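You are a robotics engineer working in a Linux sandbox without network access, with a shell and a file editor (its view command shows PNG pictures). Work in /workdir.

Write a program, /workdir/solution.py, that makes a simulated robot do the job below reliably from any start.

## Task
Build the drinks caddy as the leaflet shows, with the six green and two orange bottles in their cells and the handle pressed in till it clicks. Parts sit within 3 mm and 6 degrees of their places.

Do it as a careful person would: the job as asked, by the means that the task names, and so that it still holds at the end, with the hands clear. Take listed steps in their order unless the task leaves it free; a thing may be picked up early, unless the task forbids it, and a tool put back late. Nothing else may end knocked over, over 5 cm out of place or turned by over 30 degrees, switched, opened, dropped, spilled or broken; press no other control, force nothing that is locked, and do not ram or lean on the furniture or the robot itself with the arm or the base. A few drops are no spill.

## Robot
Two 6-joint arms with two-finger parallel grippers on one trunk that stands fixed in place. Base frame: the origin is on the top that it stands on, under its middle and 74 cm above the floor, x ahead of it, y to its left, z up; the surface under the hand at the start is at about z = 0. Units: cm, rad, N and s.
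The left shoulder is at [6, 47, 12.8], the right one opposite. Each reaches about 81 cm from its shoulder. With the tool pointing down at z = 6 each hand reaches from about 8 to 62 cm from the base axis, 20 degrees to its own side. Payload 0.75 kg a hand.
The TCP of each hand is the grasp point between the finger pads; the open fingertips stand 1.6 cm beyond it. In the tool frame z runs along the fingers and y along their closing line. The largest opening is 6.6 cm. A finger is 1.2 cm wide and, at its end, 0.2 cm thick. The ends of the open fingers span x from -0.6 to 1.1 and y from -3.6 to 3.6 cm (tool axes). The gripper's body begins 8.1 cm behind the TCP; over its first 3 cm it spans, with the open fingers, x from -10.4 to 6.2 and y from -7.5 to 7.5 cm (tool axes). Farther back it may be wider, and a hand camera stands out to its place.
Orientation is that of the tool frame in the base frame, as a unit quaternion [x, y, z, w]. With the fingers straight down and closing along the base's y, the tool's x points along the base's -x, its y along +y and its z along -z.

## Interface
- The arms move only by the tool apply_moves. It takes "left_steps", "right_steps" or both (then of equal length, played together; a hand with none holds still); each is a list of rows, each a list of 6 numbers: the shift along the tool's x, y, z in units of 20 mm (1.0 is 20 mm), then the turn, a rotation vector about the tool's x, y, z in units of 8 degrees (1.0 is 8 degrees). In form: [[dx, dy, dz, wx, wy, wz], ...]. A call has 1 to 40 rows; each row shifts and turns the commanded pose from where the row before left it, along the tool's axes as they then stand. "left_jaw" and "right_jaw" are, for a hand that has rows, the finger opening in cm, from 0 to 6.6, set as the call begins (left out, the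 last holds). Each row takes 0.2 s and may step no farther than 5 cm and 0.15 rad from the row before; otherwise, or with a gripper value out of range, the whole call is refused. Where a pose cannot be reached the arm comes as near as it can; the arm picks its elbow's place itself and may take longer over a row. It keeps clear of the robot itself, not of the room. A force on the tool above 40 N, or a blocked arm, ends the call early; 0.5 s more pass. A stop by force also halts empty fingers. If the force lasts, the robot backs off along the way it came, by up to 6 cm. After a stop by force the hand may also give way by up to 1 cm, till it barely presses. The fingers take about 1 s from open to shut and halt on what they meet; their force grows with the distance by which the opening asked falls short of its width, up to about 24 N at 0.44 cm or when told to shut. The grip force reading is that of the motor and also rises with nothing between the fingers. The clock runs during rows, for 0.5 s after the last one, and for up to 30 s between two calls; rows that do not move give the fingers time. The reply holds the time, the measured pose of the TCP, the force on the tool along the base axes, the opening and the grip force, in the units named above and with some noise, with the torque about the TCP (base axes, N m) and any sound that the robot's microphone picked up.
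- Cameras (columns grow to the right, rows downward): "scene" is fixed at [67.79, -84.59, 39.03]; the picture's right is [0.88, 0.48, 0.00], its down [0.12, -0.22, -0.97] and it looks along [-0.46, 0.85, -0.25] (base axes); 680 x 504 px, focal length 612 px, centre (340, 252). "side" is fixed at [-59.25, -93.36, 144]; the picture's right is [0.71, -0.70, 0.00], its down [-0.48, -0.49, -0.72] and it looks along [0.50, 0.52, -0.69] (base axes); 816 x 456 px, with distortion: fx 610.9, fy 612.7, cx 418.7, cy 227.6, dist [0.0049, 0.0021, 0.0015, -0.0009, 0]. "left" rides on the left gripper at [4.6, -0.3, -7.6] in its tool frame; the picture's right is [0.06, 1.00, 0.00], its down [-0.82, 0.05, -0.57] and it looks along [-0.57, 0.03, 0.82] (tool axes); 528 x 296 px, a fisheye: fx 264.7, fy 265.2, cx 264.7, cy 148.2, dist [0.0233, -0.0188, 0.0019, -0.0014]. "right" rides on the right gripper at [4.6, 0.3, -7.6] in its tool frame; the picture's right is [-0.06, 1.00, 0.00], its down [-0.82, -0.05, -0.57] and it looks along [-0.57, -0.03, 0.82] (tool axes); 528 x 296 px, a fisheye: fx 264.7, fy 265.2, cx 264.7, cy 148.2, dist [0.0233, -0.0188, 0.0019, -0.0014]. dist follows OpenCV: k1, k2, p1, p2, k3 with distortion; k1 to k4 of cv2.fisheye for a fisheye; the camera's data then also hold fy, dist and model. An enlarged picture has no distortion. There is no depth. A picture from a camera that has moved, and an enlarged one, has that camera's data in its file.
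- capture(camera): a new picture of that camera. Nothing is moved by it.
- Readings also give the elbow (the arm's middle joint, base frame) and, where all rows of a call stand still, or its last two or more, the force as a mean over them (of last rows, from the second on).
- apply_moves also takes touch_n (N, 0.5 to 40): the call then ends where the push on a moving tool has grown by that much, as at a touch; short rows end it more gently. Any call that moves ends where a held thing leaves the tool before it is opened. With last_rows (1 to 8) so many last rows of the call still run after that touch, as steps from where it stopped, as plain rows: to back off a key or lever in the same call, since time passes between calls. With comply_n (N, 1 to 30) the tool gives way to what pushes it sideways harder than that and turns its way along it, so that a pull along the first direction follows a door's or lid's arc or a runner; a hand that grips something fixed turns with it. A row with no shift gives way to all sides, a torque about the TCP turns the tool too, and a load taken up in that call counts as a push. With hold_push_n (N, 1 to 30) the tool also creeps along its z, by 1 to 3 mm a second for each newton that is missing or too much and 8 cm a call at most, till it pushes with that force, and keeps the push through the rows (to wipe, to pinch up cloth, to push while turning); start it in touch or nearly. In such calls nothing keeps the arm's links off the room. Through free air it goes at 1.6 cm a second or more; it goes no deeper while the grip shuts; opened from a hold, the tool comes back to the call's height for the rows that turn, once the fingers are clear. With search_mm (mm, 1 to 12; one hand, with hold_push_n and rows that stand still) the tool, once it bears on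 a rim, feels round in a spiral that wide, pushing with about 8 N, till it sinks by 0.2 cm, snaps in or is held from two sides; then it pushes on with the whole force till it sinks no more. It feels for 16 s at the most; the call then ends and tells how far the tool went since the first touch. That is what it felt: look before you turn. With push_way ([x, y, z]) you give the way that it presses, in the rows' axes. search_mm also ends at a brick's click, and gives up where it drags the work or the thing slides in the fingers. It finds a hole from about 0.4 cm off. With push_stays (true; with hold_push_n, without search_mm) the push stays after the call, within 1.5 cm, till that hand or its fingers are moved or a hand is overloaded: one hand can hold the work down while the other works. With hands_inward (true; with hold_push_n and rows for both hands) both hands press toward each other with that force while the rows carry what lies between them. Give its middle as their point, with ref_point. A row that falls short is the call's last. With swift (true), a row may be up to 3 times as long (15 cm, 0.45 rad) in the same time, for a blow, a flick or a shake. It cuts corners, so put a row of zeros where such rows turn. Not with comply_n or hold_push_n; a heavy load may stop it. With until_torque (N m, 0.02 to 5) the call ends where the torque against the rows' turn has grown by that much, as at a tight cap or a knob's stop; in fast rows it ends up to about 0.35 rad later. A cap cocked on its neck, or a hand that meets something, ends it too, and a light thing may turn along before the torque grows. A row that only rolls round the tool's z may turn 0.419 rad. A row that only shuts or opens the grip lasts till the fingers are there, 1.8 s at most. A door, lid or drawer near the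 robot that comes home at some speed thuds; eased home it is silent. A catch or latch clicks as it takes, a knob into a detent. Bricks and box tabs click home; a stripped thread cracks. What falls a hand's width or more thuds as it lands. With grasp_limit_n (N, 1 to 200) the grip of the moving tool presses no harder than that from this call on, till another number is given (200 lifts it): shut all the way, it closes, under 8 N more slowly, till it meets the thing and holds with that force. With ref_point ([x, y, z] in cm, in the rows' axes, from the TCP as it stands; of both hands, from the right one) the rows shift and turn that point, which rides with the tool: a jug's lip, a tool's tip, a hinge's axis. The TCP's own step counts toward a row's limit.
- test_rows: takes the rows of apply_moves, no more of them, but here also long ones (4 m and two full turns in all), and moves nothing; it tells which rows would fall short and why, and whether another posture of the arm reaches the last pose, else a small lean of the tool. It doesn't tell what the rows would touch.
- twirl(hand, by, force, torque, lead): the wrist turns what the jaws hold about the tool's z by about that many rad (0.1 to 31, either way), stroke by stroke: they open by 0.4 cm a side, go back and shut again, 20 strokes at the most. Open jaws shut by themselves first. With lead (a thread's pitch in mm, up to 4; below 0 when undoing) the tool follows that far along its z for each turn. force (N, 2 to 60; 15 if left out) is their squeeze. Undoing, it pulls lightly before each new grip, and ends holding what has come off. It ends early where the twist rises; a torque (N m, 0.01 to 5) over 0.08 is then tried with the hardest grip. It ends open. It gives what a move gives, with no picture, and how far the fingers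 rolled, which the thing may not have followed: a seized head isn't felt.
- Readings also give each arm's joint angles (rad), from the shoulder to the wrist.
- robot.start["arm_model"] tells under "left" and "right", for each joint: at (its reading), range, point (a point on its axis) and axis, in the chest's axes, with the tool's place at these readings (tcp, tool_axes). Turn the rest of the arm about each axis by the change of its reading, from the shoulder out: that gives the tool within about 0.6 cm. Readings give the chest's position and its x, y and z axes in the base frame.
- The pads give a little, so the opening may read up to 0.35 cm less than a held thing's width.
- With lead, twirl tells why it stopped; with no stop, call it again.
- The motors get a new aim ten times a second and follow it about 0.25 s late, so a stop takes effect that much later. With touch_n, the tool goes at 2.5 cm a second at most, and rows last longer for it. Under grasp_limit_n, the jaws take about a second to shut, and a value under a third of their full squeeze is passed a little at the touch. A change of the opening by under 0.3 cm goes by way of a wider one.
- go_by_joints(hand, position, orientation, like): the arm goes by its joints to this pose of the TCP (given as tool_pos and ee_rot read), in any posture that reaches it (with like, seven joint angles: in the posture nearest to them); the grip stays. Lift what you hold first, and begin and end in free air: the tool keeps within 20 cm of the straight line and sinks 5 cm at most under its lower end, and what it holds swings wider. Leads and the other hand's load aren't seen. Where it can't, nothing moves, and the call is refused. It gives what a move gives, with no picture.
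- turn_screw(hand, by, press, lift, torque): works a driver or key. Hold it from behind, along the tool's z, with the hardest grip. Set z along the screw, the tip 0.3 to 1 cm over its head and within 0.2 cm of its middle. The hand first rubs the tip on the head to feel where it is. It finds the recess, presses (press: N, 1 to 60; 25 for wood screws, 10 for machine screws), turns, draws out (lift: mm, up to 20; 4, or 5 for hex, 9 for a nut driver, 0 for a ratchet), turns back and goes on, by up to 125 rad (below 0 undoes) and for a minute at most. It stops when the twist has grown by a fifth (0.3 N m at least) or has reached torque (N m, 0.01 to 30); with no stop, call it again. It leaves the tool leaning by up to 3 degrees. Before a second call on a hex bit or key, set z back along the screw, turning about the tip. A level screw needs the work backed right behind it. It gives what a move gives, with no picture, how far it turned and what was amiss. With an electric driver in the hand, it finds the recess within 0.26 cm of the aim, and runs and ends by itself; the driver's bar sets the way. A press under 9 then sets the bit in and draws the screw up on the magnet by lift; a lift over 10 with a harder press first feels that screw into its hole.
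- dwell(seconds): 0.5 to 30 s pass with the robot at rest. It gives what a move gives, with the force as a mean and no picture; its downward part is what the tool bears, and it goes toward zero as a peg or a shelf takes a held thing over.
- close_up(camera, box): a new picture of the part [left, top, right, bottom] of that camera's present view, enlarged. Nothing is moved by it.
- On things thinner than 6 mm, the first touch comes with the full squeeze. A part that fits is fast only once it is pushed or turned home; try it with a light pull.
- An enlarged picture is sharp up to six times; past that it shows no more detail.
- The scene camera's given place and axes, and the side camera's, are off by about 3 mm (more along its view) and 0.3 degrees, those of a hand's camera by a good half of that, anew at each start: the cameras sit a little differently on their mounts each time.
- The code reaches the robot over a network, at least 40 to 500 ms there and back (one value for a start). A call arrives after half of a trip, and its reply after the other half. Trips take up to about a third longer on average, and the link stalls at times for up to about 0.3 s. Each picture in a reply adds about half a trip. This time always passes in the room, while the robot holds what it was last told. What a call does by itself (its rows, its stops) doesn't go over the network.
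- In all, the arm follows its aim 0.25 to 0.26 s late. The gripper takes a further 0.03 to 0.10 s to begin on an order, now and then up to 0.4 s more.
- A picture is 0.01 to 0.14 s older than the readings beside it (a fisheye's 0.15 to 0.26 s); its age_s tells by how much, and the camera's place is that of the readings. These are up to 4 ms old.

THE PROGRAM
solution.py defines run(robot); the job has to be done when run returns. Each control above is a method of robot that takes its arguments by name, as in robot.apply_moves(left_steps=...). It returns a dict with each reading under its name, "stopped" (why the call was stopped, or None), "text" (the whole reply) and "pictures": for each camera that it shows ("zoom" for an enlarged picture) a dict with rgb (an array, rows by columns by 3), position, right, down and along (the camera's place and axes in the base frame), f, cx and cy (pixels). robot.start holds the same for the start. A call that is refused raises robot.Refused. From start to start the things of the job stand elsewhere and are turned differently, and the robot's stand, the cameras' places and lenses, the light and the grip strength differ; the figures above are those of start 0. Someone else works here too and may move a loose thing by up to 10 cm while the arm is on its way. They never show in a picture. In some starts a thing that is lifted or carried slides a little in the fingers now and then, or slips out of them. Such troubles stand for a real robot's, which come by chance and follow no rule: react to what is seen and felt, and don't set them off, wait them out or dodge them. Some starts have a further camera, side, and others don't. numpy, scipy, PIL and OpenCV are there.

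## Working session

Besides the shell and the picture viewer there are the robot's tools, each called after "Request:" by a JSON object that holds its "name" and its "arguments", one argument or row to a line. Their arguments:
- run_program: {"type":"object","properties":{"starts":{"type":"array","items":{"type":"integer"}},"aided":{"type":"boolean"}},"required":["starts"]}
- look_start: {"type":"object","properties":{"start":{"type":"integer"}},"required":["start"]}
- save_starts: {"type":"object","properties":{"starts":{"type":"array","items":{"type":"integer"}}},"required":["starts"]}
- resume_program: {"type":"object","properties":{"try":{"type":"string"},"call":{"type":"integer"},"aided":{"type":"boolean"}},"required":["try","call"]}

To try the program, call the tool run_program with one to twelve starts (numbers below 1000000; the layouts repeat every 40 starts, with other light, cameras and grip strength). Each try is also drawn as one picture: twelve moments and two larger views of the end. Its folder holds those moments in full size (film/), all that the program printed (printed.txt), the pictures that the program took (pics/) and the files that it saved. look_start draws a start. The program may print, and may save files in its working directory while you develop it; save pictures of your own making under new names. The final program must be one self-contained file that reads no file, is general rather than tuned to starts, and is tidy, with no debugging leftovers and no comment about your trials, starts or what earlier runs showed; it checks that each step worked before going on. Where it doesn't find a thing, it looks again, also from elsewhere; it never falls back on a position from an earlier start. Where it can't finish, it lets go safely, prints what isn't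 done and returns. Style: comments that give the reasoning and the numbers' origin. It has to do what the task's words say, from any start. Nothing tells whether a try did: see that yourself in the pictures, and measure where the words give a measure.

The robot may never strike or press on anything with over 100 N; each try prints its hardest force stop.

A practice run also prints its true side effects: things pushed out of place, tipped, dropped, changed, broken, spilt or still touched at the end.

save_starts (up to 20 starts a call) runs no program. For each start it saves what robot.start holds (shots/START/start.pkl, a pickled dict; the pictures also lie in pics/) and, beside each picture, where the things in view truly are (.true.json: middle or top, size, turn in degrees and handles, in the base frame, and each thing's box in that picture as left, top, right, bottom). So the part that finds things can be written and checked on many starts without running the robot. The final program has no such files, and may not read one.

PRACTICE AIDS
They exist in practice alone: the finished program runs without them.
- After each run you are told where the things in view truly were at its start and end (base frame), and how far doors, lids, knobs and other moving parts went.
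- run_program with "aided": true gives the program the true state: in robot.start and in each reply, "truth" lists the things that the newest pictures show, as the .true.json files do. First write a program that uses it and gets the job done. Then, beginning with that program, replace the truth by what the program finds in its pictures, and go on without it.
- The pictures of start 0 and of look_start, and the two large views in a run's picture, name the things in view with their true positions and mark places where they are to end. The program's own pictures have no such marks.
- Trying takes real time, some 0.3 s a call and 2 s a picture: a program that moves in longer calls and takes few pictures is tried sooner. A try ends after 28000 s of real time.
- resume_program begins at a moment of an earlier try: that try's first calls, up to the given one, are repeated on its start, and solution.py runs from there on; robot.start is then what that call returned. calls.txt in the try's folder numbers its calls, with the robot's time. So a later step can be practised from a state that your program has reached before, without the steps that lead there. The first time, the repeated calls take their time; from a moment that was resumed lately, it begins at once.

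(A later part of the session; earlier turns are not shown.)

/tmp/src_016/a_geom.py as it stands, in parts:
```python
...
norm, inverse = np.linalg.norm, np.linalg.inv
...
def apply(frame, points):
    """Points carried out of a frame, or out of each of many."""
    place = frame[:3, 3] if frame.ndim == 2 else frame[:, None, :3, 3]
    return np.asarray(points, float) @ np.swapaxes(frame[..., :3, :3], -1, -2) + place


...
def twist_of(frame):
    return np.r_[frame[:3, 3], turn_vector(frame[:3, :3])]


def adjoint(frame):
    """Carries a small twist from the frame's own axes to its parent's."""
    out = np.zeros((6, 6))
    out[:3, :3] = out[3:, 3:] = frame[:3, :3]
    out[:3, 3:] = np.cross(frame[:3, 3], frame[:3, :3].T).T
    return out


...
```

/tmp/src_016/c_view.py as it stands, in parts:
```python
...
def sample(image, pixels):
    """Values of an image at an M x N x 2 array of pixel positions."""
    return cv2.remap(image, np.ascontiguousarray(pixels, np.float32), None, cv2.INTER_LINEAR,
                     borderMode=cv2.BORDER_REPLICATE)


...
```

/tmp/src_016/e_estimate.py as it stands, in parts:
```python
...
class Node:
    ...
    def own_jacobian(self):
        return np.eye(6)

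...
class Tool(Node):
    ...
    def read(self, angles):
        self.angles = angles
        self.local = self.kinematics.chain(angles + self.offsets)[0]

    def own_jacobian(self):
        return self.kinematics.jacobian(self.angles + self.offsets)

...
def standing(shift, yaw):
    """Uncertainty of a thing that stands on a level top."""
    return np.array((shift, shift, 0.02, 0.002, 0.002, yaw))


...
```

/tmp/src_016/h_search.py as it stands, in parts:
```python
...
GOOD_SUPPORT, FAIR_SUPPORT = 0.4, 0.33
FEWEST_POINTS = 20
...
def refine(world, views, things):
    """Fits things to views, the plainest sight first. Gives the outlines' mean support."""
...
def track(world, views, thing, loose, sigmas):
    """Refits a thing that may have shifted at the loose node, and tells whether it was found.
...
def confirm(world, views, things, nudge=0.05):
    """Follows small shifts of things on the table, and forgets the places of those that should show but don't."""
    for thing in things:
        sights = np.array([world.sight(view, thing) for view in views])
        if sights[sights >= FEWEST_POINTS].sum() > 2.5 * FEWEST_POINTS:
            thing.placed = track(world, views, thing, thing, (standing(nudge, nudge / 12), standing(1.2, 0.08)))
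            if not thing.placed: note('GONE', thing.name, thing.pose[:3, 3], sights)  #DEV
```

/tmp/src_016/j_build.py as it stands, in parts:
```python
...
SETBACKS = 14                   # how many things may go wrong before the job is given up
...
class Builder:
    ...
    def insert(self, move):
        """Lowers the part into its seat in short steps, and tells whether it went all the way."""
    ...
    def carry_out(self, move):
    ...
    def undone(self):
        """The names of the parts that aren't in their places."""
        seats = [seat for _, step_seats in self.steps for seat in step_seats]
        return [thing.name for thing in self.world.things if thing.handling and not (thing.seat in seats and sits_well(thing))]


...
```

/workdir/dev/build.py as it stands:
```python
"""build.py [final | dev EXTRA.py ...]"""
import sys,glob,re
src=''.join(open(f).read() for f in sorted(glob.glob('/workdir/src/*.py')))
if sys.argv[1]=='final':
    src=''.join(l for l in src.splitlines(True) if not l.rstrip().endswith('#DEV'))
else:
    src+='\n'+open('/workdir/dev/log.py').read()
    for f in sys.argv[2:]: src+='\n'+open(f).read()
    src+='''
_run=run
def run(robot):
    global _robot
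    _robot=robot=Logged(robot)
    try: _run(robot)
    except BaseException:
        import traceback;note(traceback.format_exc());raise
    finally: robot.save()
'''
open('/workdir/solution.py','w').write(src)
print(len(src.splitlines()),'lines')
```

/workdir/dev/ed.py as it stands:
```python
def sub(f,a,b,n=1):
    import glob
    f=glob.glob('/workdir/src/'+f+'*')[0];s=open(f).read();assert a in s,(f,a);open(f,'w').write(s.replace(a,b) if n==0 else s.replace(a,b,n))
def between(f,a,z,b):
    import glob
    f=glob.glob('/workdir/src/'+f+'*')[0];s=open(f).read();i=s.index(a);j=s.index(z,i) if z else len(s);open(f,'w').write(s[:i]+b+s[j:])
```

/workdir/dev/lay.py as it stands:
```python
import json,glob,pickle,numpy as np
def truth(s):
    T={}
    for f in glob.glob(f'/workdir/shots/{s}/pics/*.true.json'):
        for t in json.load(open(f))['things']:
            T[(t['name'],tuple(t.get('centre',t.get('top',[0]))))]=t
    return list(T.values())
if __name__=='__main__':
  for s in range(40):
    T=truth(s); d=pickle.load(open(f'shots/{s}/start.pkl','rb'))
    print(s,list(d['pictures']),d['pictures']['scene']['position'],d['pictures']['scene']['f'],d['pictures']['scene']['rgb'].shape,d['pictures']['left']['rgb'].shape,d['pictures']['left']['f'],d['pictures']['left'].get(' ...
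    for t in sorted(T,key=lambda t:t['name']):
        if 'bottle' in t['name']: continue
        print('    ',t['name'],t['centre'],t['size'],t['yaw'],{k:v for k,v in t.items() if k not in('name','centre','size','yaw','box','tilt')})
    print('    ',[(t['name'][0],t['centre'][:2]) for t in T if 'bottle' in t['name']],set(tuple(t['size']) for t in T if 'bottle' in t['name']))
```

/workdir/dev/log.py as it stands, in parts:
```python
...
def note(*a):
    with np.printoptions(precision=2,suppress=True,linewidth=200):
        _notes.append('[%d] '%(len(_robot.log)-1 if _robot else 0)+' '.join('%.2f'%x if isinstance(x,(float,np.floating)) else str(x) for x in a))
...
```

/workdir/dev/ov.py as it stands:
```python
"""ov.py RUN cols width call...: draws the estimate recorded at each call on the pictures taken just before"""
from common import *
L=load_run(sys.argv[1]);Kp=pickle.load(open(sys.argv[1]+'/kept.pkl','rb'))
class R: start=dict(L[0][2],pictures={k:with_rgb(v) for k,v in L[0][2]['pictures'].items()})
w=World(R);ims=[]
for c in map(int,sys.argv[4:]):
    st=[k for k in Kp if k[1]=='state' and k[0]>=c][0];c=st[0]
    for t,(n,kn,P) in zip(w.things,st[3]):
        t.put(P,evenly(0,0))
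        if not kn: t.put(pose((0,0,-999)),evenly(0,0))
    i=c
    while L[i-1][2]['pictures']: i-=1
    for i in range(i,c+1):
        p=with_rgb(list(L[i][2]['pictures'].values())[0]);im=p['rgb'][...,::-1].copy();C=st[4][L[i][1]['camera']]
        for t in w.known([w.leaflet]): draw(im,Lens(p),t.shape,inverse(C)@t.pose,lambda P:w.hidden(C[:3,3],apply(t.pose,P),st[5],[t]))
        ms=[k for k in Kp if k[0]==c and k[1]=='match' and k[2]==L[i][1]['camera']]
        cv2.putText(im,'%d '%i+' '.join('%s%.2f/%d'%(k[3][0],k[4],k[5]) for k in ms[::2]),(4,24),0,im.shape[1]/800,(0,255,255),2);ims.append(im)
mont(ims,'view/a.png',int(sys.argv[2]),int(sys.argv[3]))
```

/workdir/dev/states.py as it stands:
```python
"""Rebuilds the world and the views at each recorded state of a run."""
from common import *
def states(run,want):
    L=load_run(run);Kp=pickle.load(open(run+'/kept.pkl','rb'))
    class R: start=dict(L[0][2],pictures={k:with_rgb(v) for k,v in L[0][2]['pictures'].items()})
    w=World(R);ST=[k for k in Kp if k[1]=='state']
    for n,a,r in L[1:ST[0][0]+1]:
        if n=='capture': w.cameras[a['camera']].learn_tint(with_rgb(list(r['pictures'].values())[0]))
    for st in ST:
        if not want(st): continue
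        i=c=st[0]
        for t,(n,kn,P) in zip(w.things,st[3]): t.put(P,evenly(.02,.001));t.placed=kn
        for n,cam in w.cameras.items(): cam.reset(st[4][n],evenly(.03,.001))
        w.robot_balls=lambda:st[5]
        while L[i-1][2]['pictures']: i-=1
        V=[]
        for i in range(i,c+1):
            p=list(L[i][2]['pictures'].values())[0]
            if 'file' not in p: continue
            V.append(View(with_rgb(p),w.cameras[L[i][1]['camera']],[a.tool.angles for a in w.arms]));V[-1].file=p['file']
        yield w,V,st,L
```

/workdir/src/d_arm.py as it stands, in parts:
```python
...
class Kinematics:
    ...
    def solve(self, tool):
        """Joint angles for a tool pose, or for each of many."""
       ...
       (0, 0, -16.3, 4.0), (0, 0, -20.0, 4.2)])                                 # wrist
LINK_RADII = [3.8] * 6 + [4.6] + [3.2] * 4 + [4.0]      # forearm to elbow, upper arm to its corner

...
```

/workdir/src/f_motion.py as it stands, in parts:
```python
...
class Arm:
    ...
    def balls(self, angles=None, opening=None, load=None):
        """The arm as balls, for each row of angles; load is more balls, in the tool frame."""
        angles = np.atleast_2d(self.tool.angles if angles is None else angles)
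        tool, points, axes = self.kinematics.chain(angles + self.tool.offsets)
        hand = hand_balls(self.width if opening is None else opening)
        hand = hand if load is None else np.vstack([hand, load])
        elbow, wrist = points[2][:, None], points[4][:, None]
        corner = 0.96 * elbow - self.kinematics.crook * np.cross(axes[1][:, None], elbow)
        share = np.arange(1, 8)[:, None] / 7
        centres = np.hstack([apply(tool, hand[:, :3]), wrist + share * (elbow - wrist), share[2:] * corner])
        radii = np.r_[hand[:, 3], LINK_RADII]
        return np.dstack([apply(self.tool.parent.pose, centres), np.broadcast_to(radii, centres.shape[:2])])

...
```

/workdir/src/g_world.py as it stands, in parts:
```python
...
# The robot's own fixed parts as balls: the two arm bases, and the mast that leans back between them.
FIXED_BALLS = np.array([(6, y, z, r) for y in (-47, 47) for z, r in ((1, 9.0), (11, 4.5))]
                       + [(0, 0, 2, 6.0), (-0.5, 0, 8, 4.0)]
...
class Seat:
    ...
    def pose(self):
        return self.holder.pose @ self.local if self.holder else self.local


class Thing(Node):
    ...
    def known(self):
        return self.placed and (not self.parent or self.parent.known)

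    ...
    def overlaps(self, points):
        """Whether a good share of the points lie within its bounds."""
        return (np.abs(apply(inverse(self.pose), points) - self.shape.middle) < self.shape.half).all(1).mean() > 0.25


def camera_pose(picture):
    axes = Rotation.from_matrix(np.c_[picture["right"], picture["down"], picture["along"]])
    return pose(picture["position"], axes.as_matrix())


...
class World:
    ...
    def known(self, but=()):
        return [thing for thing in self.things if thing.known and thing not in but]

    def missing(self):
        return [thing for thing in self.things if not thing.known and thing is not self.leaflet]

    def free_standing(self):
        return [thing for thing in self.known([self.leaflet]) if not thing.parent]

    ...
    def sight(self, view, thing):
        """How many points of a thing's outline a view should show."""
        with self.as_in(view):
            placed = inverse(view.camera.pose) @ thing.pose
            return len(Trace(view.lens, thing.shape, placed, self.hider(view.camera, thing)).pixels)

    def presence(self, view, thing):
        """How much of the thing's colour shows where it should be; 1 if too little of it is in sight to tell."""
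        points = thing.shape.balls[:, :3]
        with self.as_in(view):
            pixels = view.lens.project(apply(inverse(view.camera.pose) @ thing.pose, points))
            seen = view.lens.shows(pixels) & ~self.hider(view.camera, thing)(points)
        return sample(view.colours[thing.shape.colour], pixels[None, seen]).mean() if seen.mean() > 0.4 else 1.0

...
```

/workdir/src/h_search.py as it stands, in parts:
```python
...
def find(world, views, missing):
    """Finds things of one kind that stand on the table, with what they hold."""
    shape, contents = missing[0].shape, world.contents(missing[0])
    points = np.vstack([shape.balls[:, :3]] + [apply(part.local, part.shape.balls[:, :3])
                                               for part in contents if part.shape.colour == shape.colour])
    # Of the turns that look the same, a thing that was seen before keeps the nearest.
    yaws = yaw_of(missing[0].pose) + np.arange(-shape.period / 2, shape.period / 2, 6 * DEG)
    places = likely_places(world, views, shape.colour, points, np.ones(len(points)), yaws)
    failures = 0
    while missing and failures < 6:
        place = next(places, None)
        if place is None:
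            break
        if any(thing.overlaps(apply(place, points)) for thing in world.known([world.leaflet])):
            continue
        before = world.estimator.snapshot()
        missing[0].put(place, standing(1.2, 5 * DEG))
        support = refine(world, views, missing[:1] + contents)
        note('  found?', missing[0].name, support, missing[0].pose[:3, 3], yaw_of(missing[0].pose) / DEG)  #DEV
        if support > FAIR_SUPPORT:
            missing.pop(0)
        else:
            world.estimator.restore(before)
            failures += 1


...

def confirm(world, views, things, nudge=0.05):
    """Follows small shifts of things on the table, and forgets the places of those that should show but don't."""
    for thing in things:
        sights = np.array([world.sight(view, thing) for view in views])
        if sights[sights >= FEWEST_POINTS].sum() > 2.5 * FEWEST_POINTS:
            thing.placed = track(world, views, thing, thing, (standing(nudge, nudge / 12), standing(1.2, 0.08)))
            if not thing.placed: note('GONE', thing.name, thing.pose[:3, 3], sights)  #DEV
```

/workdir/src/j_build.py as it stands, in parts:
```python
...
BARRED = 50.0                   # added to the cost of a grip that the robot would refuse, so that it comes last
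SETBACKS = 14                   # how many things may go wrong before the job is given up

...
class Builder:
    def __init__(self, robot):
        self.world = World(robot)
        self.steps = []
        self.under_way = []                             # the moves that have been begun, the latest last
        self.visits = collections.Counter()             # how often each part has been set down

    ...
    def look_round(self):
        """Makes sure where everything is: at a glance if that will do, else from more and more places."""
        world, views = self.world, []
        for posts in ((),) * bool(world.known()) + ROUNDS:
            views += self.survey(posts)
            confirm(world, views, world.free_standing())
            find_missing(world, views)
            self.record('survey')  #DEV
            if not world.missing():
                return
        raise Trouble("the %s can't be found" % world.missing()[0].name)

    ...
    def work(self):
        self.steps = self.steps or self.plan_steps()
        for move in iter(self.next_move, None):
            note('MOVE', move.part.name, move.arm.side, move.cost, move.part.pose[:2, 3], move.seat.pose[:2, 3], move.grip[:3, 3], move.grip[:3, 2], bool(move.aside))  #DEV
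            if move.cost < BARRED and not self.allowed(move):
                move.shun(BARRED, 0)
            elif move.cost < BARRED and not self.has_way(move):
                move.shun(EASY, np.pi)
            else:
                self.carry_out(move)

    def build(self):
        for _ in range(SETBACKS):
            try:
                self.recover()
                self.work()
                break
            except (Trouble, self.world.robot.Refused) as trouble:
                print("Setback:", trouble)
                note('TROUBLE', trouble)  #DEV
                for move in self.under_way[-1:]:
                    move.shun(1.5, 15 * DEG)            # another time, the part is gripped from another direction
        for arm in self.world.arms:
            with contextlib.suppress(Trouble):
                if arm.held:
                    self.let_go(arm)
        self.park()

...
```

```bash
cd /workdir && cat > dev/jump.py <<'EOF'
"""jump.py RUN...: refits each hand view's camera to the recorded world; lists where the joints seem off"""
from states import *
for d in sys.argv[1:]:
    out=[]
    for w,V,st,L in states(d,lambda s:s[2]!='survey'):
        for v in V:
            a=v.camera.arm
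            if not a: continue
            j=st[0]
            while 'left_tool_pos' not in L[j][2]: j-=1
            a.read(L[j][2]);v.postures=[x.tool.angles for x in w.arms]
            mount=inverse(pose(L[0][2][a.side+'_tool_pos'],Rotation.from_quat(L[0][2][a.side+'_ee_rot']).as_matrix()))@camera_pose(L[0][2]['pictures'][a.side])
            J=adjoint(inverse(mount))@a.tool.own_jacobian();s=v.camera.slot;w.estimator.covariance[s,s]=J@J.T*.012**2;P=v.camera.pose
            sup=refine(w,[v],[t for t in w.known([w.leaflet]) if t.pose[2,3]<1.3]);dq=np.linalg.solve(J,twist_of(inverse(P)@v.camera.pose))
            out.append((st[0],a.side,sup,dq,a.tool.angles))
            if abs(dq).max()>.005 or sup<.35: print(d[-3:],st[0],st[2][:8],a.side[0],'%.2f'%sup,np.round(dq*1000).astype(int),a.tool.angles)
    pickle.dump(out,open(d+'/jump.pkl','wb'))
EOF
export OMP_NUM_THREADS=1; python3 dev/jump.py runs/016_start{88,111,82} > /tmp/p1 & python3 dev/jump.py runs/016_start{84,91} >/tmp/p2; wait; cat /tmp/p1 /tmp/p2 | wc -l;  cat /tmp/p1 /tmp/p2 | head -60
```

```text
174
t88 50 load lon r 0.69 [ 1 -1  5 -3 -4  3] [ 1.6   0.25  1.21 -0.47  1.39  0.99]
t88 73 before s l 0.67 [-1  0  5 -2 -7  1] [ 0.14  0.12  1.8  -0.17  1.26  1.68]
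t88 83 load sho r 0.64 [ 1  3 -6 -2  4  6] [ 0.74  0.62  0.79  0.56  1.57 -1.17]
t88 90 load sho l 0.62 [ 2  3 -5 -3  5  8] [-1.06  0.24  1.72  0.19  1.13 -1.13]
t88 146 load sho l 0.74 [ 4 -4  7 -3 -6  4] [-0.61  0.15  1.66 -0.09  1.49 -0.58]
t88 164 after sh l 0.68 [ 4  3 -4 -4  4  6] [-0.57  0.25  1.64 -0.12  1.48 -0.53]
t88 180 load gre l 0.73 [-5 -1  1  5  0 -5] [-0.83 -0.84  2.34  0.01  1.07  0.04]
t88 206 before g r 0.60 [  0 -16  17  13 -31   3] [ 0.91 -1.3   2.7   0.02  0.92 -0.  ]
t88 218 before g r 0.68 [-2 -4  5  3  0 -3] [ 0.4  -0.1   2.07  0.95  0.77 -1.35]
t88 230 load gre r 0.00 [0 0 0 0 0 0] [ 1.23  0.66  0.55 -0.12  1.13  0.16]
t88 233 load gre l 0.70 [-4 -4  9  4 -3 -7] [-1.98 -0.14  2.14  0.82  1.53 -2.04]
t88 253 after gr r 0.73 [ 1 -3  4 -5  0  7] [ 1.25  0.37  1.38 -0.26  0.6   0.35]
t88 253 after gr l 0.70 [-4  0  6  4 -1 -7] [-1.98 -0.14  2.14  0.82  1.53 -2.04]
t88 268 load gre r 0.75 [ 0 -2  5 -1 -4  2] [ 1.56  0.32  1.07 -0.45  1.44  0.92]
t88 305 load gre r 0.72 [-1 -2  6  1 -4  0] [ 1.76  0.26  0.97 -0.5   1.65  0.98]
t88 305 load gre l 0.73 [-1 -7  4  2  0 -4] [-0.69 -0.61  1.94 -0.04  1.13  0.11]
t88 308 load gre r 0.72 [ 0 -4 11 -2 -7  1] [ 1.76  0.26  0.97 -0.5   1.65  0.97]
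t88 308 load gre l 0.70 [ -9  -3   3  11  -3 -11] [-0.69 -0.63  2.19 -0.03  0.91  0.11]
t88 326 after gr r 0.71 [ 0 -3  8 -1 -5  1] [ 1.77  0.25  0.96 -0.49  1.65  0.97]
t88 340 load gre r 0.44 [-1 -6  0 14 -1  8] [ 1.46  0.2   1.59  0.09  0.9  -0.14]
t88 340 load gre l 0.10 [0 0 0 0 0 0] [-1.99 -0.52  2.29  0.61  1.3  -1.46]
t88 350 after gr r 0.46 [-2 -5  1  3  5  2] [ 1.45  0.09  1.63  0.08  0.97 -0.14]
t88 350 after gr l 0.39 [-3 -6 -1 -3  7  3] [-1.99 -0.52  2.29  0.61  1.3  -1.46]
t88 355 before g l 0.42 [ 0 -5  3  3  0  1] [-1.46 -0.05  1.74 -0.03  1.13  0.15]
t88 364 load gre r 0.71 [ 1 -3  7 -1 -5  2] [ 1.71 -0.19  1.28 -0.39  1.66  0.67]
t88 367 load gre r 0.71 [ 2 -1  6 -2 -4  2] [ 1.71 -0.19  1.28 -0.39  1.65  0.67]
t88 385 after gr r 0.72 [ 0 -2  6  0 -5  1] [ 1.71 -0.2   1.28 -0.39  1.65  0.68]
t88 392 before g r 0.73 [  1   4   7   1 -14   2] [ 0.9  -0.94  2.44  0.03  1.16 -0.01]
t88 402 load gre r 0.42 [-2 -7  1 12  1  7] [ 1.45  0.2   1.59  0.1   0.88 -0.15]
t88 402 load gre l 0.52 [ -2   0 -12  -2   6  -5] [-2.72  0.1   1.76  0.63  1.9  -2.29]
t88 412 after gr l 0.50 [ 0  1 -5  0  2  0] [-2.72  0.1   1.76  0.62  1.9  -2.29]
t88 427 load gre l 0.74 [ 5  0 -3 -4  4  3] [-0.81 -0.23  1.52 -0.06  1.52  0.24]
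t88 448 after gr l 0.61 [-2 -1  0  2  2 -6] [-0.8  -0.34  2.   -0.07  1.16  0.28]
t88 463 load ora r 0.74 [-2  3 -1  0 -5 -6] [ 1.17  0.53  0.62 -0.06  1.35  0.1 ]
t88 466 load ora r 0.73 [ 1  4 -1  0 -6 -2] [ 1.17  0.42  1.05 -0.06  1.03  0.13]
t88 466 load ora l 0.61 [-2  3  3  2 -2 -5] [-2.35 -0.41  2.28  0.8   1.66 -1.99]
t88 538 load han l 0.00 [0 0 0 0 0 0] [-1.38 -0.    1.69  1.58  1.61 -0.09]
t88 541 load han r 0.66 [ 4 -2  6 -4 -4  4] [ 1.55 -0.14  1.34 -0.32  1.51  0.59]
t88 541 load han l 0.00 [0 0 0 0 0 0] [-1.38  0.08  1.93  1.58  1.59 -0.43]
t88 548 load han r 0.66 [ 5 -3  7 -5 -4  4] [ 1.55 -0.14  1.34 -0.32  1.51  0.59]
t88 548 load han l 0.66 [-9  2  5  3  9  2] [-1.38  0.15  2.    1.57  1.59 -0.55]
t88 561 after ha r 0.73 [ 5  0  6 -6 -4  5] [ 1.55 -0.14  1.34 -0.32  1.51  0.59]
111 37 before l l 0.66 [-6  5 -9  4  7 -8] [-0.18  0.32  1.55 -0.02  1.29  1.16]
111 46 load lon r 0.70 [-1 -4  5 -2 -2  2] [ 0.58  0.69  0.49  0.65  1.98 -1.44]
111 53 load lon l 0.74 [-3  3 -3  3  5  0] [-1.11  0.33  1.61 -0.03  1.2  -0.92]
111 64 after lo r 0.69 [ 0 -3  5 -1 -2  0] [ 0.58  0.69  0.48  0.65  1.99 -1.44]
111 70 before s l 0.67 [-1 -2  5  0 -7  1] [-0.16 -0.31  2.28 -0.2   1.12  1.25]
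111 86 load sho l 0.57 [ 2 -3 -1 -6  7  3] [-0.9   0.31  1.6  -0.17  1.13  0.92]
111 101 before s l 0.65 [ -1  -5   8   0 -11   2] [-0.05  0.06  1.88 -0.19  1.17  1.35]
111 202 before g r 0.56 [-3 -3  1  6  3  4] [ 0.12 -0.12  1.89  0.02  0.88 -0.01]
111 211 load gre r 0.55 [ 1  5 -3 -4 -5  0] [ 1.19  0.45  0.69 -0.06  1.51  0.11]
111 317 load gre l 0.58 [ 1  5 -2  1 -5  0] [-1.02 -0.08  1.41 -0.01  1.27 -0.05]
111 320 load gre l 0.58 [-5 -5  4  7 -2 -4] [-1.01 -0.1   1.69 -0.02  1.02 -0.05]
111 360 load gre l 0.68 [-3 -2  3  3 -1 -5] [-1.21 -0.11  1.65  0.14  1.29 -0.52]
111 379 after gr r 0.60 [-3 -1  0  2 -2 -6] [ 2.06 -0.14  2.02 -0.91  1.2   1.65]
111 387 before o r 0.53 [ 7  0 -6 -6  9 -8] [-0.44 -1.26  2.49  0.15  1.44 -0.28]
111 398 load ora l 0.64 [-4 -2  1  4 -2 -6] [-0.39  0.21  1.4  -0.61  1.62  1.67]
111 419 after or l 0.64 [-4 -2  0  4 -2 -6] [-0.39  0.21  1.4  -0.61  1.62  1.67]
111 434 load ora l 0.00 [0 0 0 0 0 0] [-1.45  0.61  1.3   1.33  1.11 -1.84]
111 445 after or r 0.66 [ 3 -6  3  1  1 -5] [ 2.52 -0.24  2.16 -0.8   1.6   2.04]
```

```bash
cd /workdir && sed -i 's/if abs(dq).max()>.005 or sup<.35: print(\(.*\),np.round(dq\*1000).astype(int)/if norm((J@dq)[3:])>.007 or norm((J@dq)[:3])>.3: print(\1,J@dq*evenly(1,1000)/' dev/jump.py; export OMP_NUM_THREADS=1; python3 dev/jump.py runs/016_start{88,111,82,86,94} > /tmp/p1 & python3 dev/jump.py runs/016_start{84,91,98,118} >/tmp/p2; wait; cat /tmp/p1 /tmp/p2 | wc -l;  cat /tmp/p1 /tmp/p2 | head -24; python3 dev/ov.py runs/016_start84 3 500 695
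```

```text
51
t88 206 before g r 0.60 [  0.16  -0.27   0.18 -29.85   3.39  15.67] [ 0.91 -1.3   2.7   0.02  0.92 -0.  ]
t88 340 load gre r 0.44 [ 0.17  0.24 -0.16 -8.95 -1.81 20.35] [ 1.46  0.2   1.59  0.09  0.9  -0.14]
t88 402 load gre r 0.42 [ 0.12  0.21 -0.2  -6.27 -2.59 18.4 ] [ 1.45  0.2   1.59  0.1   0.88 -0.15]
t88 402 load gre l 0.52 [-0.09  0.29 -0.23  5.67  3.8  -9.02] [-2.72  0.1   1.76  0.63  1.9  -2.29]
t88 548 load han l 0.66 [-0.04  0.17 -0.27 -3.74  1.13 11.83] [-1.38  0.15  2.    1.57  1.59 -0.55]
111 101 before s l 0.65 [-0.08 -0.06  0.04 -1.73  4.95  5.75] [-0.05  0.06  1.88 -0.19  1.17  1.35]
111 202 before g r 0.56 [-0.02  0.03 -0.12  1.16 -3.5   9.8 ] [ 0.12 -0.12  1.89  0.02  0.88 -0.01]
111 387 before o r 0.53 [ -0.06   0.09  -0.18   4.28   7.55 -13.8 ] [-0.44 -1.26  2.49  0.15  1.44 -0.28]
111 452 before o l 0.54 [  0.02   0.14  -0.27   5.26   3.16 -16.58] [-1.19  0.39  1.2   0.07  1.03 -0.21]
111 488 before h l 0.37 [-0.39 -0.03  0.22  1.69 -9.74 -5.91] [-0.57  0.42  1.06 -0.55  1.19  0.85]
t82 131 after sh l 0.77 [-0.01  0.1  -0.05  0.98 -2.94  7.04] [-1.01  0.45  1.31  0.13  1.3   2.06]
t82 379 before g l 0.63 [-0.    0.22 -0.06 16.85  0.96  5.4 ] [-1.37  0.21  1.47 -0.08  0.94  0.08]
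t82 450 before o r 0.42 [-0.   -0.06  0.13  0.08 -4.52 16.84] [ 0.69 -0.77  2.26  0.05  1.47  0.03]
t86 54 load lon l 0.76 [-0.01  0.16  0.13 -7.43 -0.4  -1.39] [-0.79  0.4   1.52  0.02  1.23  0.83]
t86 279 before g l 0.42 [ -0.6    0.57  -0.77 -19.81 -35.61   7.25] [-1.   -0.33  2.    0.03  1.32 -0.07]
t86 326 load gre l 0.41 [ 0.    0.18 -0.17 -2.04 -1.25  8.98] [-0.67 -0.23  1.65 -0.28  1.09  0.48]
t86 361 load gre l 0.42 [-0.01  0.22 -0.13 -1.87 -1.82  9.53] [-0.4  -0.4   1.88 -0.59  1.02  0.85]
t86 433 load ora r 0.62 [-0.06 -0.1   0.27  3.36  3.36  8.94] [ 1.09  0.58  0.66 -0.06  1.4   0.09]
t86 436 load ora r 0.63 [-0.04 -0.02  0.11  3.16 -0.55  7.18] [ 1.09  0.54  0.8  -0.06  1.29  0.09]
t86 492 after ha l 0.85 [-0.18  0.07 -0.01  5.35  4.17  3.6 ] [-0.45  0.01  1.56 -0.63  1.33  1.27]
t94 275 before g l 0.53 [ 0.1   0.13 -0.27  2.17 -3.69 -1.96] [-1.55  0.5   1.02  0.01  1.09 -0.17]
t94 284 load gre l 0.56 [-0.29  0.17 -0.17  1.11  6.32 17.04] [-0.55 -0.15  1.5  -0.01  1.28 -0.12]
t94 287 load gre l 0.62 [ 0.08 -0.08  0.02  1.42 -0.43 -7.35] [-0.55 -0.18  1.75  0.01  1.04 -0.13]
t94 312 before g l 0.56 [ 0.02  0.08 -0.18  2.6   1.45 -6.8 ] [-1.14  0.38  1.22 -0.07  1.03 -0.  ]
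```

View /workdir/view/a.png

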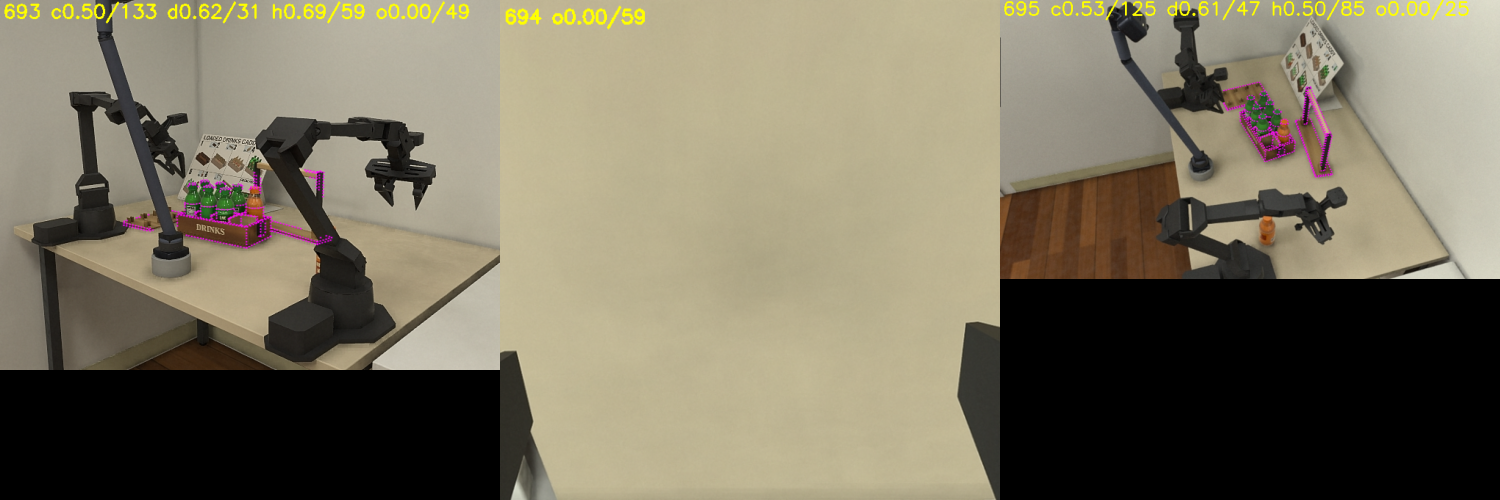

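```bash
cd /workdir && cat > /tmp/e.py <<'EOF'
import sys;sys.path.insert(0,'dev')
from ed import *
sub('d_','[3.2] * 4 + [4.0]      # forearm to elbow, upper arm to its corner','[4.0] + [3.2] * 7 + [4.0]      # wrist to elbow, shoulder to the upper arm\'s corner')
sub('f_','''        share = np.arange(1, 8)[:, None] / 7
        centres = np.hstack([apply(tool, hand[:, :3]), wrist + share * (elbow - wrist), share[2:] * corner])''','''        centres = np.hstack([apply(tool, hand[:, :3]), wrist + np.arange(1, 8)[:, None] / 7 * (elbow - wrist),
                             np.arange(2, 11)[:, None] / 10 * corner])''')
sub('g_','((1, 9.0), (11, 4.5))','((1, 9.0), (10, 4.5), (13.5, 5.0))')
sub('h_','''        if any(thing.overlaps(apply(place, points)) for thing in world.known([world.leaflet])):
            continue
''','''        if not is_free(place):
            continue
''')
sub('h_','''    failures = 0
''','''    failures = 0

    def is_free(frame):
        return not any(thing.overlaps(apply(frame, points)) for thing in world.known([world.leaflet, missing[0], *contents]))

''')
sub('h_','        if support > FAIR_SUPPORT:\n            missing.pop(0)','        if support > FAIR_SUPPORT and is_free(missing[0].pose):\n            missing.pop(0)')
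between('h_','def confirm',None,'''def confirm(world, views, things, nudge=0.05):
    """Follows small shifts of things on the table, and forgets the places of those that should show but don't."""
    for thing in things:
        sights = np.array([world.sight(view, thing) for view in views])
        plain = sights[sights >= FEWEST_POINTS].sum()
        found = plain > 2.5 * FEWEST_POINTS and track(world, views, thing, thing,
                                                      (standing(nudge, nudge / 12), standing(1.2, 0.08)))
        # A far or half hidden outline often fits badly; its colour, 0.5 to 0.9 if it is there, then decides.
        if not found and (plain > 8 * FEWEST_POINTS or any(world.presence(view, thing) < 0.35 for view in views)):
            thing.placed = False
            note('GONE', thing.name, thing.pose[:3, 3], sights)  #DEV
''')
sub('g_','''        return sample(view.colours[thing.shape.colour], pixels[None, seen]).mean() if seen.mean() > 0.4 else 1.0''','''        seen &= sample(view.colours["black"], pixels[None])[0] < 0.5        # that would be the robot
        return sample(view.colours[thing.shape.colour], pixels[None, seen]).mean() if seen.mean() > 0.4 else 1.0''')
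sub('j_','''        confirm(world, views, world.free_standing())
        if part.parent''','''        # A thing that is hard to see from here must not hold up the job over and over.
        confirm(world, views, world.free_standing() if self.setbacks < 2 else [part.parent or part])
        if part.parent''')
sub('j_','SETBACKS = 14                   # how many things may go wrong before the job is given up','SETBACKS = 7                    # how many things may go wrong in a row before the job is given up')
sub('j_','''        self.steps = []
''','''        self.steps = []
        self.setbacks, self.fewest_undone = 0, np.inf   # setbacks count from the last progress
''')
sub('j_','''                self.carry_out(move)
''','''                self.carry_out(move)
            if len(self.undone()) < self.fewest_undone:
                self.setbacks, self.fewest_undone = 0, len(self.undone())
''')
sub('j_','        for _ in range(SETBACKS):','        while self.setbacks < SETBACKS:')
sub('j_','''                print("Setback:", trouble)
''','''                print("Setback:", trouble)
                self.setbacks += 1
''')
EOF
python3 /tmp/e.py; export OMP_NUM_THREADS=1; (python3 dev/plansim.py $(seq 0 19) > /tmp/p1 2>&1 & python3 dev/plansim.py $(seq 20 39) > /tmp/p2 2>&1; wait) > /dev/null 2>&1 &
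sleep 100; cat /tmp/p1 /tmp/p2 | cut -c1-200; python3 dev/det.py runs/016_start{84,105,118,88}; python3 dev/build.py dev; cp -r src /tmp/src_017
```

```text
Setback: there is no free way for the left arm
Setback: there is no free way for the left arm
Setback: there is no free way for the left arm
Setback: there is no free way for the left arm
Setback: there is no free way for the left arm
Setback: there is no free way for the left arm
Setback: there is no free way for the left arm
0 ['handle', 'long divider', 'short divider', 'short divider', 'short divider', 'green bottle', 'green bottle', 'green bottle', 'green bottle', 'green bottle', 'green bottle', 'orange bottle', 'orange
Setback: there is no free way for the left arm
Setback: there is no free way for the left arm
Setback: there is no free way for the left arm
Setback: there is no free way for the left arm
Setback: there is no free way for the left arm
Setback: there is no free way for the left arm
Setback: there is no free way for the left arm
1 ['handle', 'long divider', 'short divider', 'short divider', 'short divider', 'green bottle', 'green bottle', 'green bottle', 'green bottle', 'green bottle', 'green bottle', 'orange bottle', 'orange
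Setback: there is no free way for the left arm
Setback: there is no free way for the left arm
Setback: there is no free way for the left arm
Setback: there is no free way for the left arm
Setback: there is no free way for the left arm
Setback: there is no free way for the left arm
Setback: there is no free way for the left arm
2 ['handle', 'long divider', 'short divider', 'short divider', 'short divider', 'green bottle', 'green bottle', 'green bottle', 'green bottle', 'green bottle', 'green bottle', 'orange bottle', 'orange
Setback: there is no free way for the left arm
Setback: there is no free way for the left arm
Setback: there is no free way for the left arm
Setback: there is no free way for the left arm
Setback: there is no free way for the left arm
Setback: there is no free way for the left arm
Setback: there is no free way for the left arm
3 ['handle', 'long divider', 'short divider', 'short divider', 'short divider', 'green bottle', 'green bottle', 'green bottle', 'green bottle', 'green bottle', 'green bottle', 'orange bottle', 'orange
Setback: there is no free way for the left arm
Setback: there is no free way for the left arm
Setback: there is no free way for the left arm
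Setback: there is no free way for the left arm
Setback: there is no free way for the left arm
Setback: there is no free way for the left arm
Setback: there is no free way for the left arm
4 ['handle', 'long divider', 'short divider', 'short divider', 'short divider', 'green bottle', 'green bottle', 'green bottle', 'green bottle', 'green bottle', 'green bottle', 'orange bottle', 'orange
Setback: there is no free way for the left arm
Setback: there is no free way for the left arm
Setback: there is no free way for the left arm
Setback: there is no free way for the left arm
Setback: there is no free way for the left arm
Setback: there is no free way for the left arm
Setback: there is no free way for the left arm
5 ['handle', 'long divider', 'short divider', 'short divider', 'short divider', 'green bottle', 'green bottle', 'green bottle', 'green bottle', 'green bottle', 'green bottle', 'orange bottle', 'orange
Setback: there is no free way for the left arm
Setback: there is no free way for the left arm
Setback: there is no free way for the left arm
Setback: there is no free way for the left arm
Setback: there is no free way for the left arm
Setback: there is no free way for the left arm
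Setback: there is no free way for the left arm
6 ['handle', 'long divider', 'short divider', 'short divider', 'short divider', 'green bottle', 'green bottle', 'green bottle', 'green bottle', 'green bottle', 'green bottle', 'orange bottle', 'orange
Setback: there is no free way for the left arm
Setback: there is no free way for the left arm
Setback: there is no free way for the left arm
Setback: there is no free way for the left arm
Setback: there is no free way for the left arm
Setback: there is no free way for the left arm
Setback: there is no free way for the left arm
7 ['handle', 'long divider', 'short divider', 'short divider', 'short divider', 'green bottle', 'green bottle', 'green bottle', 'green bottle', 'green bottle', 'green bottle', 'orange bottle', 'orange
Setback: there is no free way for the left arm
Setback: there is no free way for the left arm
Setback: there is no free way for the left arm
Setback: there is no free way for the left arm
Setback: there is no free way for the left arm
Setback: there is no free way for the left arm
Setback: there is no free way for the left arm
8 ['handle', 'long divider', 'short divider', 'short divider', 'short divider', 'green bottle', 'green bottle', 'green bottle', 'green bottle', 'green bottle', 'green bottle', 'orange bottle', 'orange
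Setback: there is no free way for the left arm
Setback: there is no free way for the left arm
Setback: there is no free way for the left arm
Setback: there is no free way for the left arm
Setback: there is no free way for the left arm
Setback: there is no free way for the left arm
Setback: there is no free way for the left arm
9 ['handle', 'long divider', 'short divider', 'short divider', 'short divider', 'green bottle', 'green bottle', 'green bottle', 'green bottle', 'green bottle', 'green bottle', 'orange bottle', 'orange
Setback: there is no free way for the left arm
Setback: there is no free way for the left arm
Setback: there is no free way for the left arm
Setback: there is no free way for the left arm
Setback: there is no free way for the left arm
Setback: there is no free way for the left arm
Setback: there is no free way for the left arm
10 ['handle', 'long divider', 'short divider', 'short divider', 'short divider', 'green bottle', 'green bottle', 'green bottle', 'green bottle', 'green bottle', 'green bottle', 'orange bottle', 'orang
Setback: there is no free way for the left arm
Setback: there is no free way for the left arm
Setback: there is no free way for the left arm
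Setback: there is no free way for the left arm
Setback: there is no free way for the left arm
Setback: there is no free way for the left arm
Setback: there is no free way for the left arm
11 ['handle', 'long divider', 'short divider', 'short divider', 'short divider', 'green bottle', 'green bottle', 'green bottle', 'green bottle', 'green bottle', 'green bottle', 'orange bottle', 'orang
Setback: there is no free way for the left arm
Setback: there is no free way for the left arm
Setback: there is no free way for the left arm
Setback: there is no free way for the left arm
Setback: there is no free way for the left arm
Setback: there is no free way for the left arm
Setback: there is no free way for the left arm
12 ['handle', 'long divider', 'short divider', 'short divider', 'short divider', 'green bottle', 'green bottle', 'green bottle', 'green bottle', 'green bottle', 'green bottle', 'orange bottle', 'orang
Setback: there is no free way for the left arm
Setback: there is no free way for the left arm
Setback: there is no free way for the left arm
Setback: there is no free way for the left arm
Setback: there is no free way for the left arm
Setback: there is no free way for the left arm
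Setback: there is no free way for the left arm
13 ['handle', 'long divider', 'short divider', 'short divider', 'short divider', 'green bottle', 'green bottle', 'green bottle', 'green bottle', 'green bottle', 'green bottle', 'orange bottle', 'orang
Setback: there is no free way for the left arm
Setback: there is no free way for the left arm
Setback: there is no free way for the left arm
Setback: there is no free way for the left arm
Setback: there is no free way for the left arm
Setback: there is no free way for the left arm
Setback: there is no free way for the left arm
14 ['handle', 'long divider', 'short divider', 'short divider', 'short divider', 'green bottle', 'green bottle', 'green bottle', 'green bottle', 'green bottle', 'green bottle', 'orange bottle', 'orang
Setback: there is no free way for the left arm
Setback: there is no free way for the left arm
Setback: there is no free way for the left arm
Setback: there is no free way for the left arm
Setback: there is no free way for the left arm
Setback: there is no free way for the left arm
Setback: there is no free way for the left arm
15 ['handle', 'long divider', 'short divider', 'short divider', 'short divider', 'green bottle', 'green bottle', 'green bottle', 'green bottle', 'green bottle', 'green bottle', 'orange bottle', 'orang
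Setback: there is no free way for the left arm
Setback: there is no free way for the left arm
Setback: there is no free way for the left arm
Setback: there is no free way for the left arm
Setback: there is no free way for the left arm
Setback: there is no free way for the left arm
Setback: there is no free way for the left arm
16 ['handle', 'long divider', 'short divider', 'short divider', 'short divider', 'green bottle', 'green bottle', 'green bottle', 'green bottle', 'green bottle', 'green bottle', 'orange bottle', 'orang
Setback: there is no free way for the left arm
Setback: there is no free way for the left arm
Setback: there is no free way for the left arm
Setback: there is no free way for the left arm
Setback: there is no free way for the left arm
Setback: there is no free way for the left arm
Setback: there is no free way for the left arm
17 ['handle', 'long divider', 'short divider', 'short divider', 'short divider', 'green bottle', 'green bottle', 'green bottle', 'green bottle', 'green bottle', 'green bottle', 'orange bottle', 'orang
Setback: there is no free way for the left arm
Setback: there is no free way for the left arm
Setback: there is no free way for the left arm
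Setback: there is no free way for the left arm
Setback: there is no free way for the left arm
Setback: there is no free way for the left arm
Setback: there is no free way for the left arm
18 ['handle', 'long divider', 'short divider', 'short divider', 'short divider', 'green bottle', 'green bottle', 'green bottle', 'green bottle', 'green bottle', 'green bottle', 'orange bottle', 'orang
Setback: there is no free way for the left arm
Setback: there is no free way for the left arm
Setback: there is no free way for the left arm
Setback: there is no free way for the left arm
Setback: there is no free way for the left arm
Setback: there is no free way for the left arm
Setback: there is no free way for the left arm
19 ['handle', 'long divider', 'short divider', 'short divider', 'short divider', 'green bottle', 'green bottle', 'green bottle', 'green bottle', 'green bottle', 'green bottle', 'orange bottle', 'orang
Setback: there is no free way for the left arm
Setback: there is no free way for the left arm
Setback: there is no free way for the left arm
Setback: there is no free way for the left arm
Setback: there is no free way for the left arm
Setback: there is no free way for the left arm
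Setback: there is no free way for the left arm
20 ['handle', 'long divider', 'short divider', 'short divider', 'short divider', 'green bottle', 'green bottle', 'green bottle', 'green bottle', 'green bottle', 'green bottle', 'orange bottle', 'orang
Setback: there is no free way for the left arm
Setback: there is no free way for the left arm
Setback: there is no free way for the left arm
Setback: there is no free way for the left arm
Setback: there is no free way for the left arm
Setback: there is no free way for the left arm
Setback: there is no free way for the left arm
21 ['handle', 'long divider', 'short divider', 'short divider', 'short divider', 'green bottle', 'green bottle', 'green bottle', 'green bottle', 'green bottle', 'green bottle', 'orange bottle', 'orang
Setback: there is no free way for the left arm
Setback: there is no free way for the left arm
Setback: there is no free way for the left arm
Setback: there is no free way for the left arm
Setback: there is no free way for the left arm
Setback: there is no free way for the left arm
Setback: there is no free way for the left arm
22 ['handle', 'long divider', 'short divider', 'short divider', 'short divider', 'green bottle', 'green bottle', 'green bottle', 'green bottle', 'green bottle', 'green bottle', 'orange bottle', 'orang
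Setback: there is no free way for the left arm
Setback: there is no free way for the left arm
Setback: there is no free way for the left arm
Setback: there is no free way for the left arm
Setback: there is no free way for the left arm
Setback: there is no free way for the left arm
Setback: there is no free way for the left arm
23 ['handle', 'long divider', 'short divider', 'short divider', 'short divider', 'green bottle', 'green bottle', 'green bottle', 'green bottle', 'green bottle', 'green bottle', 'orange bottle', 'orang
Setback: there is no free way for the left arm
Setback: there is no free way for the left arm
Setback: there is no free way for the left arm
Setback: there is no free way for the left arm
Setback: there is no free way for the left arm
Setback: there is no free way for the left arm
Setback: there is no free way for the left arm
24 ['handle', 'long divider', 'short divider', 'short divider', 'short divider', 'green bottle', 'green bottle', 'green bottle', 'green bottle', 'green bottle', 'green bottle', 'orange bottle', 'orang
Setback: there is no free way for the left arm
Setback: there is no free way for the left arm
Setback: there is no free way for the left arm
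Setback: there is no free way for the left arm
Setback: there is no free way for the left arm
Setback: there is no free way for the left arm
Setback: there is no free way for the left arm
25 ['handle', 'long divider', 'short divider', 'short divider', 'short divider', 'green bottle', 'green bottle', 'green bottle', 'green bottle', 'green bottle', 'green bottle', 'orange bottle', 'orang
Setback: there is no free way for the left arm
Setback: there is no free way for the left arm
Setback: there is no free way for the left arm
Setback: there is no free way for the left arm
Setback: there is no free way for the left arm
Setback: there is no free way for the left arm
Setback: there is no free way for the left arm
26 ['handle', 'long divider', 'short divider', 'short divider', 'short divider', 'green bottle', 'green bottle', 'green bottle', 'green bottle', 'green bottle', 'green bottle', 'orange bottle', 'orang
Setback: there is no free way for the left arm
Setback: there is no free way for the left arm
Setback: there is no free way for the left arm
Setback: there is no free way for the left arm
Setback: there is no free way for the left arm
Setback: there is no free way for the left arm
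Setback: there is no free way for the left arm
27 ['handle', 'long divider', 'short divider', 'short divider', 'short divider', 'green bottle', 'green bottle', 'green bottle', 'green bottle', 'green bottle', 'green bottle', 'orange bottle', 'orang
Setback: there is no free way for the left arm
Setback: there is no free way for the left arm
Setback: there is no free way for the left arm
Setback: there is no free way for the left arm
Setback: there is no free way for the left arm
Setback: there is no free way for the left arm
Setback: there is no free way for the left arm
28 ['handle', 'long divider', 'short divider', 'short divider', 'short divider', 'green bottle', 'green bottle', 'green bottle', 'green bottle', 'green bottle', 'green bottle', 'orange bottle', 'orang
Setback: there is no free way for the left arm
Setback: there is no free way for the left arm
Setback: there is no free way for the left arm
Setback: there is no free way for the left arm
Setback: there is no free way for the left arm
Setback: there is no free way for the left arm
Setback: there is no free way for the left arm
29 ['handle', 'long divider', 'short divider', 'short divider', 'short divider', 'green bottle', 'green bottle', 'green bottle', 'green bottle', 'green bottle', 'green bottle', 'orange bottle', 'orang
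Setback: there is no free way for the left arm
Setback: there is no free way for the left arm
Setback: there is no free way for the left arm
Setback: there is no free way for the left arm
Setback: there is no free way for the left arm
Setback: there is no free way for the left arm
Setback: there is no free way for the left arm
30 ['handle', 'long divider', 'short divider', 'short divider', 'short divider', 'green bottle', 'green bottle', 'green bottle', 'green bottle', 'green bottle', 'green bottle', 'orange bottle', 'orang
Setback: there is no free way for the left arm
Setback: there is no free way for the left arm
Setback: there is no free way for the left arm
Setback: there is no free way for the left arm
Setback: there is no free way for the left arm
Setback: there is no free way for the left arm
Setback: there is no free way for the left arm
31 ['handle', 'long divider', 'short divider', 'short divider', 'short divider', 'green bottle', 'green bottle', 'green bottle', 'green bottle', 'green bottle', 'green bottle', 'orange bottle', 'orang
Setback: there is no free way for the left arm
Setback: there is no free way for the left arm
Setback: there is no free way for the left arm
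Setback: there is no free way for the left arm
Setback: there is no free way for the left arm
Setback: there is no free way for the left arm
Setback: there is no free way for the left arm
32 ['handle', 'long divider', 'short divider', 'short divider', 'short divider', 'green bottle', 'green bottle', 'green bottle', 'green bottle', 'green bottle', 'green bottle', 'orange bottle', 'orang
Setback: there is no free way for the left arm
Setback: there is no free way for the left arm
Setback: there is no free way for the left arm
Setback: there is no free way for the left arm
Setback: there is no free way for the left arm
Setback: there is no free way for the left arm
Setback: there is no free way for the left arm
33 ['handle', 'long divider', 'short divider', 'short divider', 'short divider', 'green bottle', 'green bottle', 'green bottle', 'green bottle', 'green bottle', 'green bottle', 'orange bottle', 'orang
Setback: there is no free way for the left arm
Setback: there is no free way for the left arm
Setback: there is no free way for the left arm
Setback: there is no free way for the left arm
Setback: there is no free way for the left arm
Setback: there is no free way for the left arm
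Setback: there is no free way for the left arm
34 ['handle', 'long divider', 'short divider', 'short divider', 'short divider', 'green bottle', 'green bottle', 'green bottle', 'green bottle', 'green bottle', 'green bottle', 'orange bottle', 'orang
Setback: there is no free way for the left arm
Setback: there is no free way for the left arm
Setback: there is no free way for the left arm
Setback: there is no free way for the left arm
Setback: there is no free way for the left arm
Setback: there is no free way for the left arm
Setback: there is no free way for the left arm
35 ['handle', 'long divider', 'short divider', 'short divider', 'short divider', 'green bottle', 'green bottle', 'green bottle', 'green bottle', 'green bottle', 'green bottle', 'orange bottle', 'orang
Setback: there is no free way for the left arm
Setback: there is no free way for the left arm
Setback: there is no free way for the left arm
Setback: there is no free way for the left arm
Setback: there is no free way for the left arm
Setback: there is no free way for the left arm
Setback: there is no free way for the left arm
36 ['handle', 'long divider', 'short divider', 'short divider', 'short divider', 'green bottle', 'green bottle', 'green bottle', 'green bottle', 'green bottle', 'green bottle', 'orange bottle', 'orang
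Setback: there is no free way for the left arm
Setback: there is no free way for the left arm
Setback: there is no free way for the left arm
Setback: there is no free way for the left arm
Setback: there is no free way for the left arm
Setback: there is no free way for the left arm
Setback: there is no free way for the left arm
37 ['handle', 'long divider', 'short divider', 'short divider', 'short divider', 'green bottle', 'green bottle', 'green bottle', 'green bottle', 'green bottle', 'green bottle', 'orange bottle', 'orang
Setback: there is no free way for the left arm
Setback: there is no free way for the left arm
Setback: there is no free way for the left arm
Setback: there is no free way for the left arm
Setback: there is no free way for the left arm
Setback: there is no free way for the left arm
Setback: there is no free way for the left arm
38 ['handle', 'long divider', 'short divider', 'short divider', 'short divider', 'green bottle', 'green bottle', 'green bottle', 'green bottle', 'green bottle', 'green bottle', 'orange bottle', 'orang
Setback: there is no free way for the left arm
Setback: there is no free way for the left arm
Setback: there is no free way for the left arm
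Setback: there is no free way for the left arm
Setback: there is no free way for the left arm
Setback: there is no free way for the left arm
Setback: there is no free way for the left arm
39 ['handle', 'long divider', 'short divider', 'short divider', 'short divider', 'green bottle', 'green bottle', 'green bottle', 'green bottle', 'green bottle', 'green bottle', 'orange bottle', 'orang
runs/016_start84 14 drinks 0.30 handle 0.36 long 0.56 short 0.67 lime 0.28 orange 0.16 [64. 42.] -3 5s
     c0.64 h0.61 d0.55 g0.49 g0.51 g0.52 g0.53 g0.49 g0.58 o0.42 o0.48
runs/016_start105 14 drinks 0.14 handle 0.12 long 0.14 short 0.13 lime 0.19 orange 0.11 eaflet 1.35 [63. 43.] 0 5s
     c0.65 h0.59 d0.58 g0.60 g0.52 g0.55 g0.45 g0.51 g0.56 o0.45 o0.42
runs/016_start118 14 drinks 0.12 handle 0.18 long 0.18 short 0.18 lime 0.14 orange 0.10 [69. 38.] -3 5s
     c0.68 h0.62 d0.59 g0.54 g0.51 g0.54 g0.55 g0.58 g0.60 o0.50 o0.50
runs/016_start88 14 drinks 0.64 handle 0.62 long 0.54 short 0.70 lime 0.74 orange 0.69 [69. 49.] -3 5s
     c0.71 h0.62 d0.57 g0.55 g0.53 g0.57 g0.60 g0.57 g0.52 o0.47 o0.48
2030 lines
```

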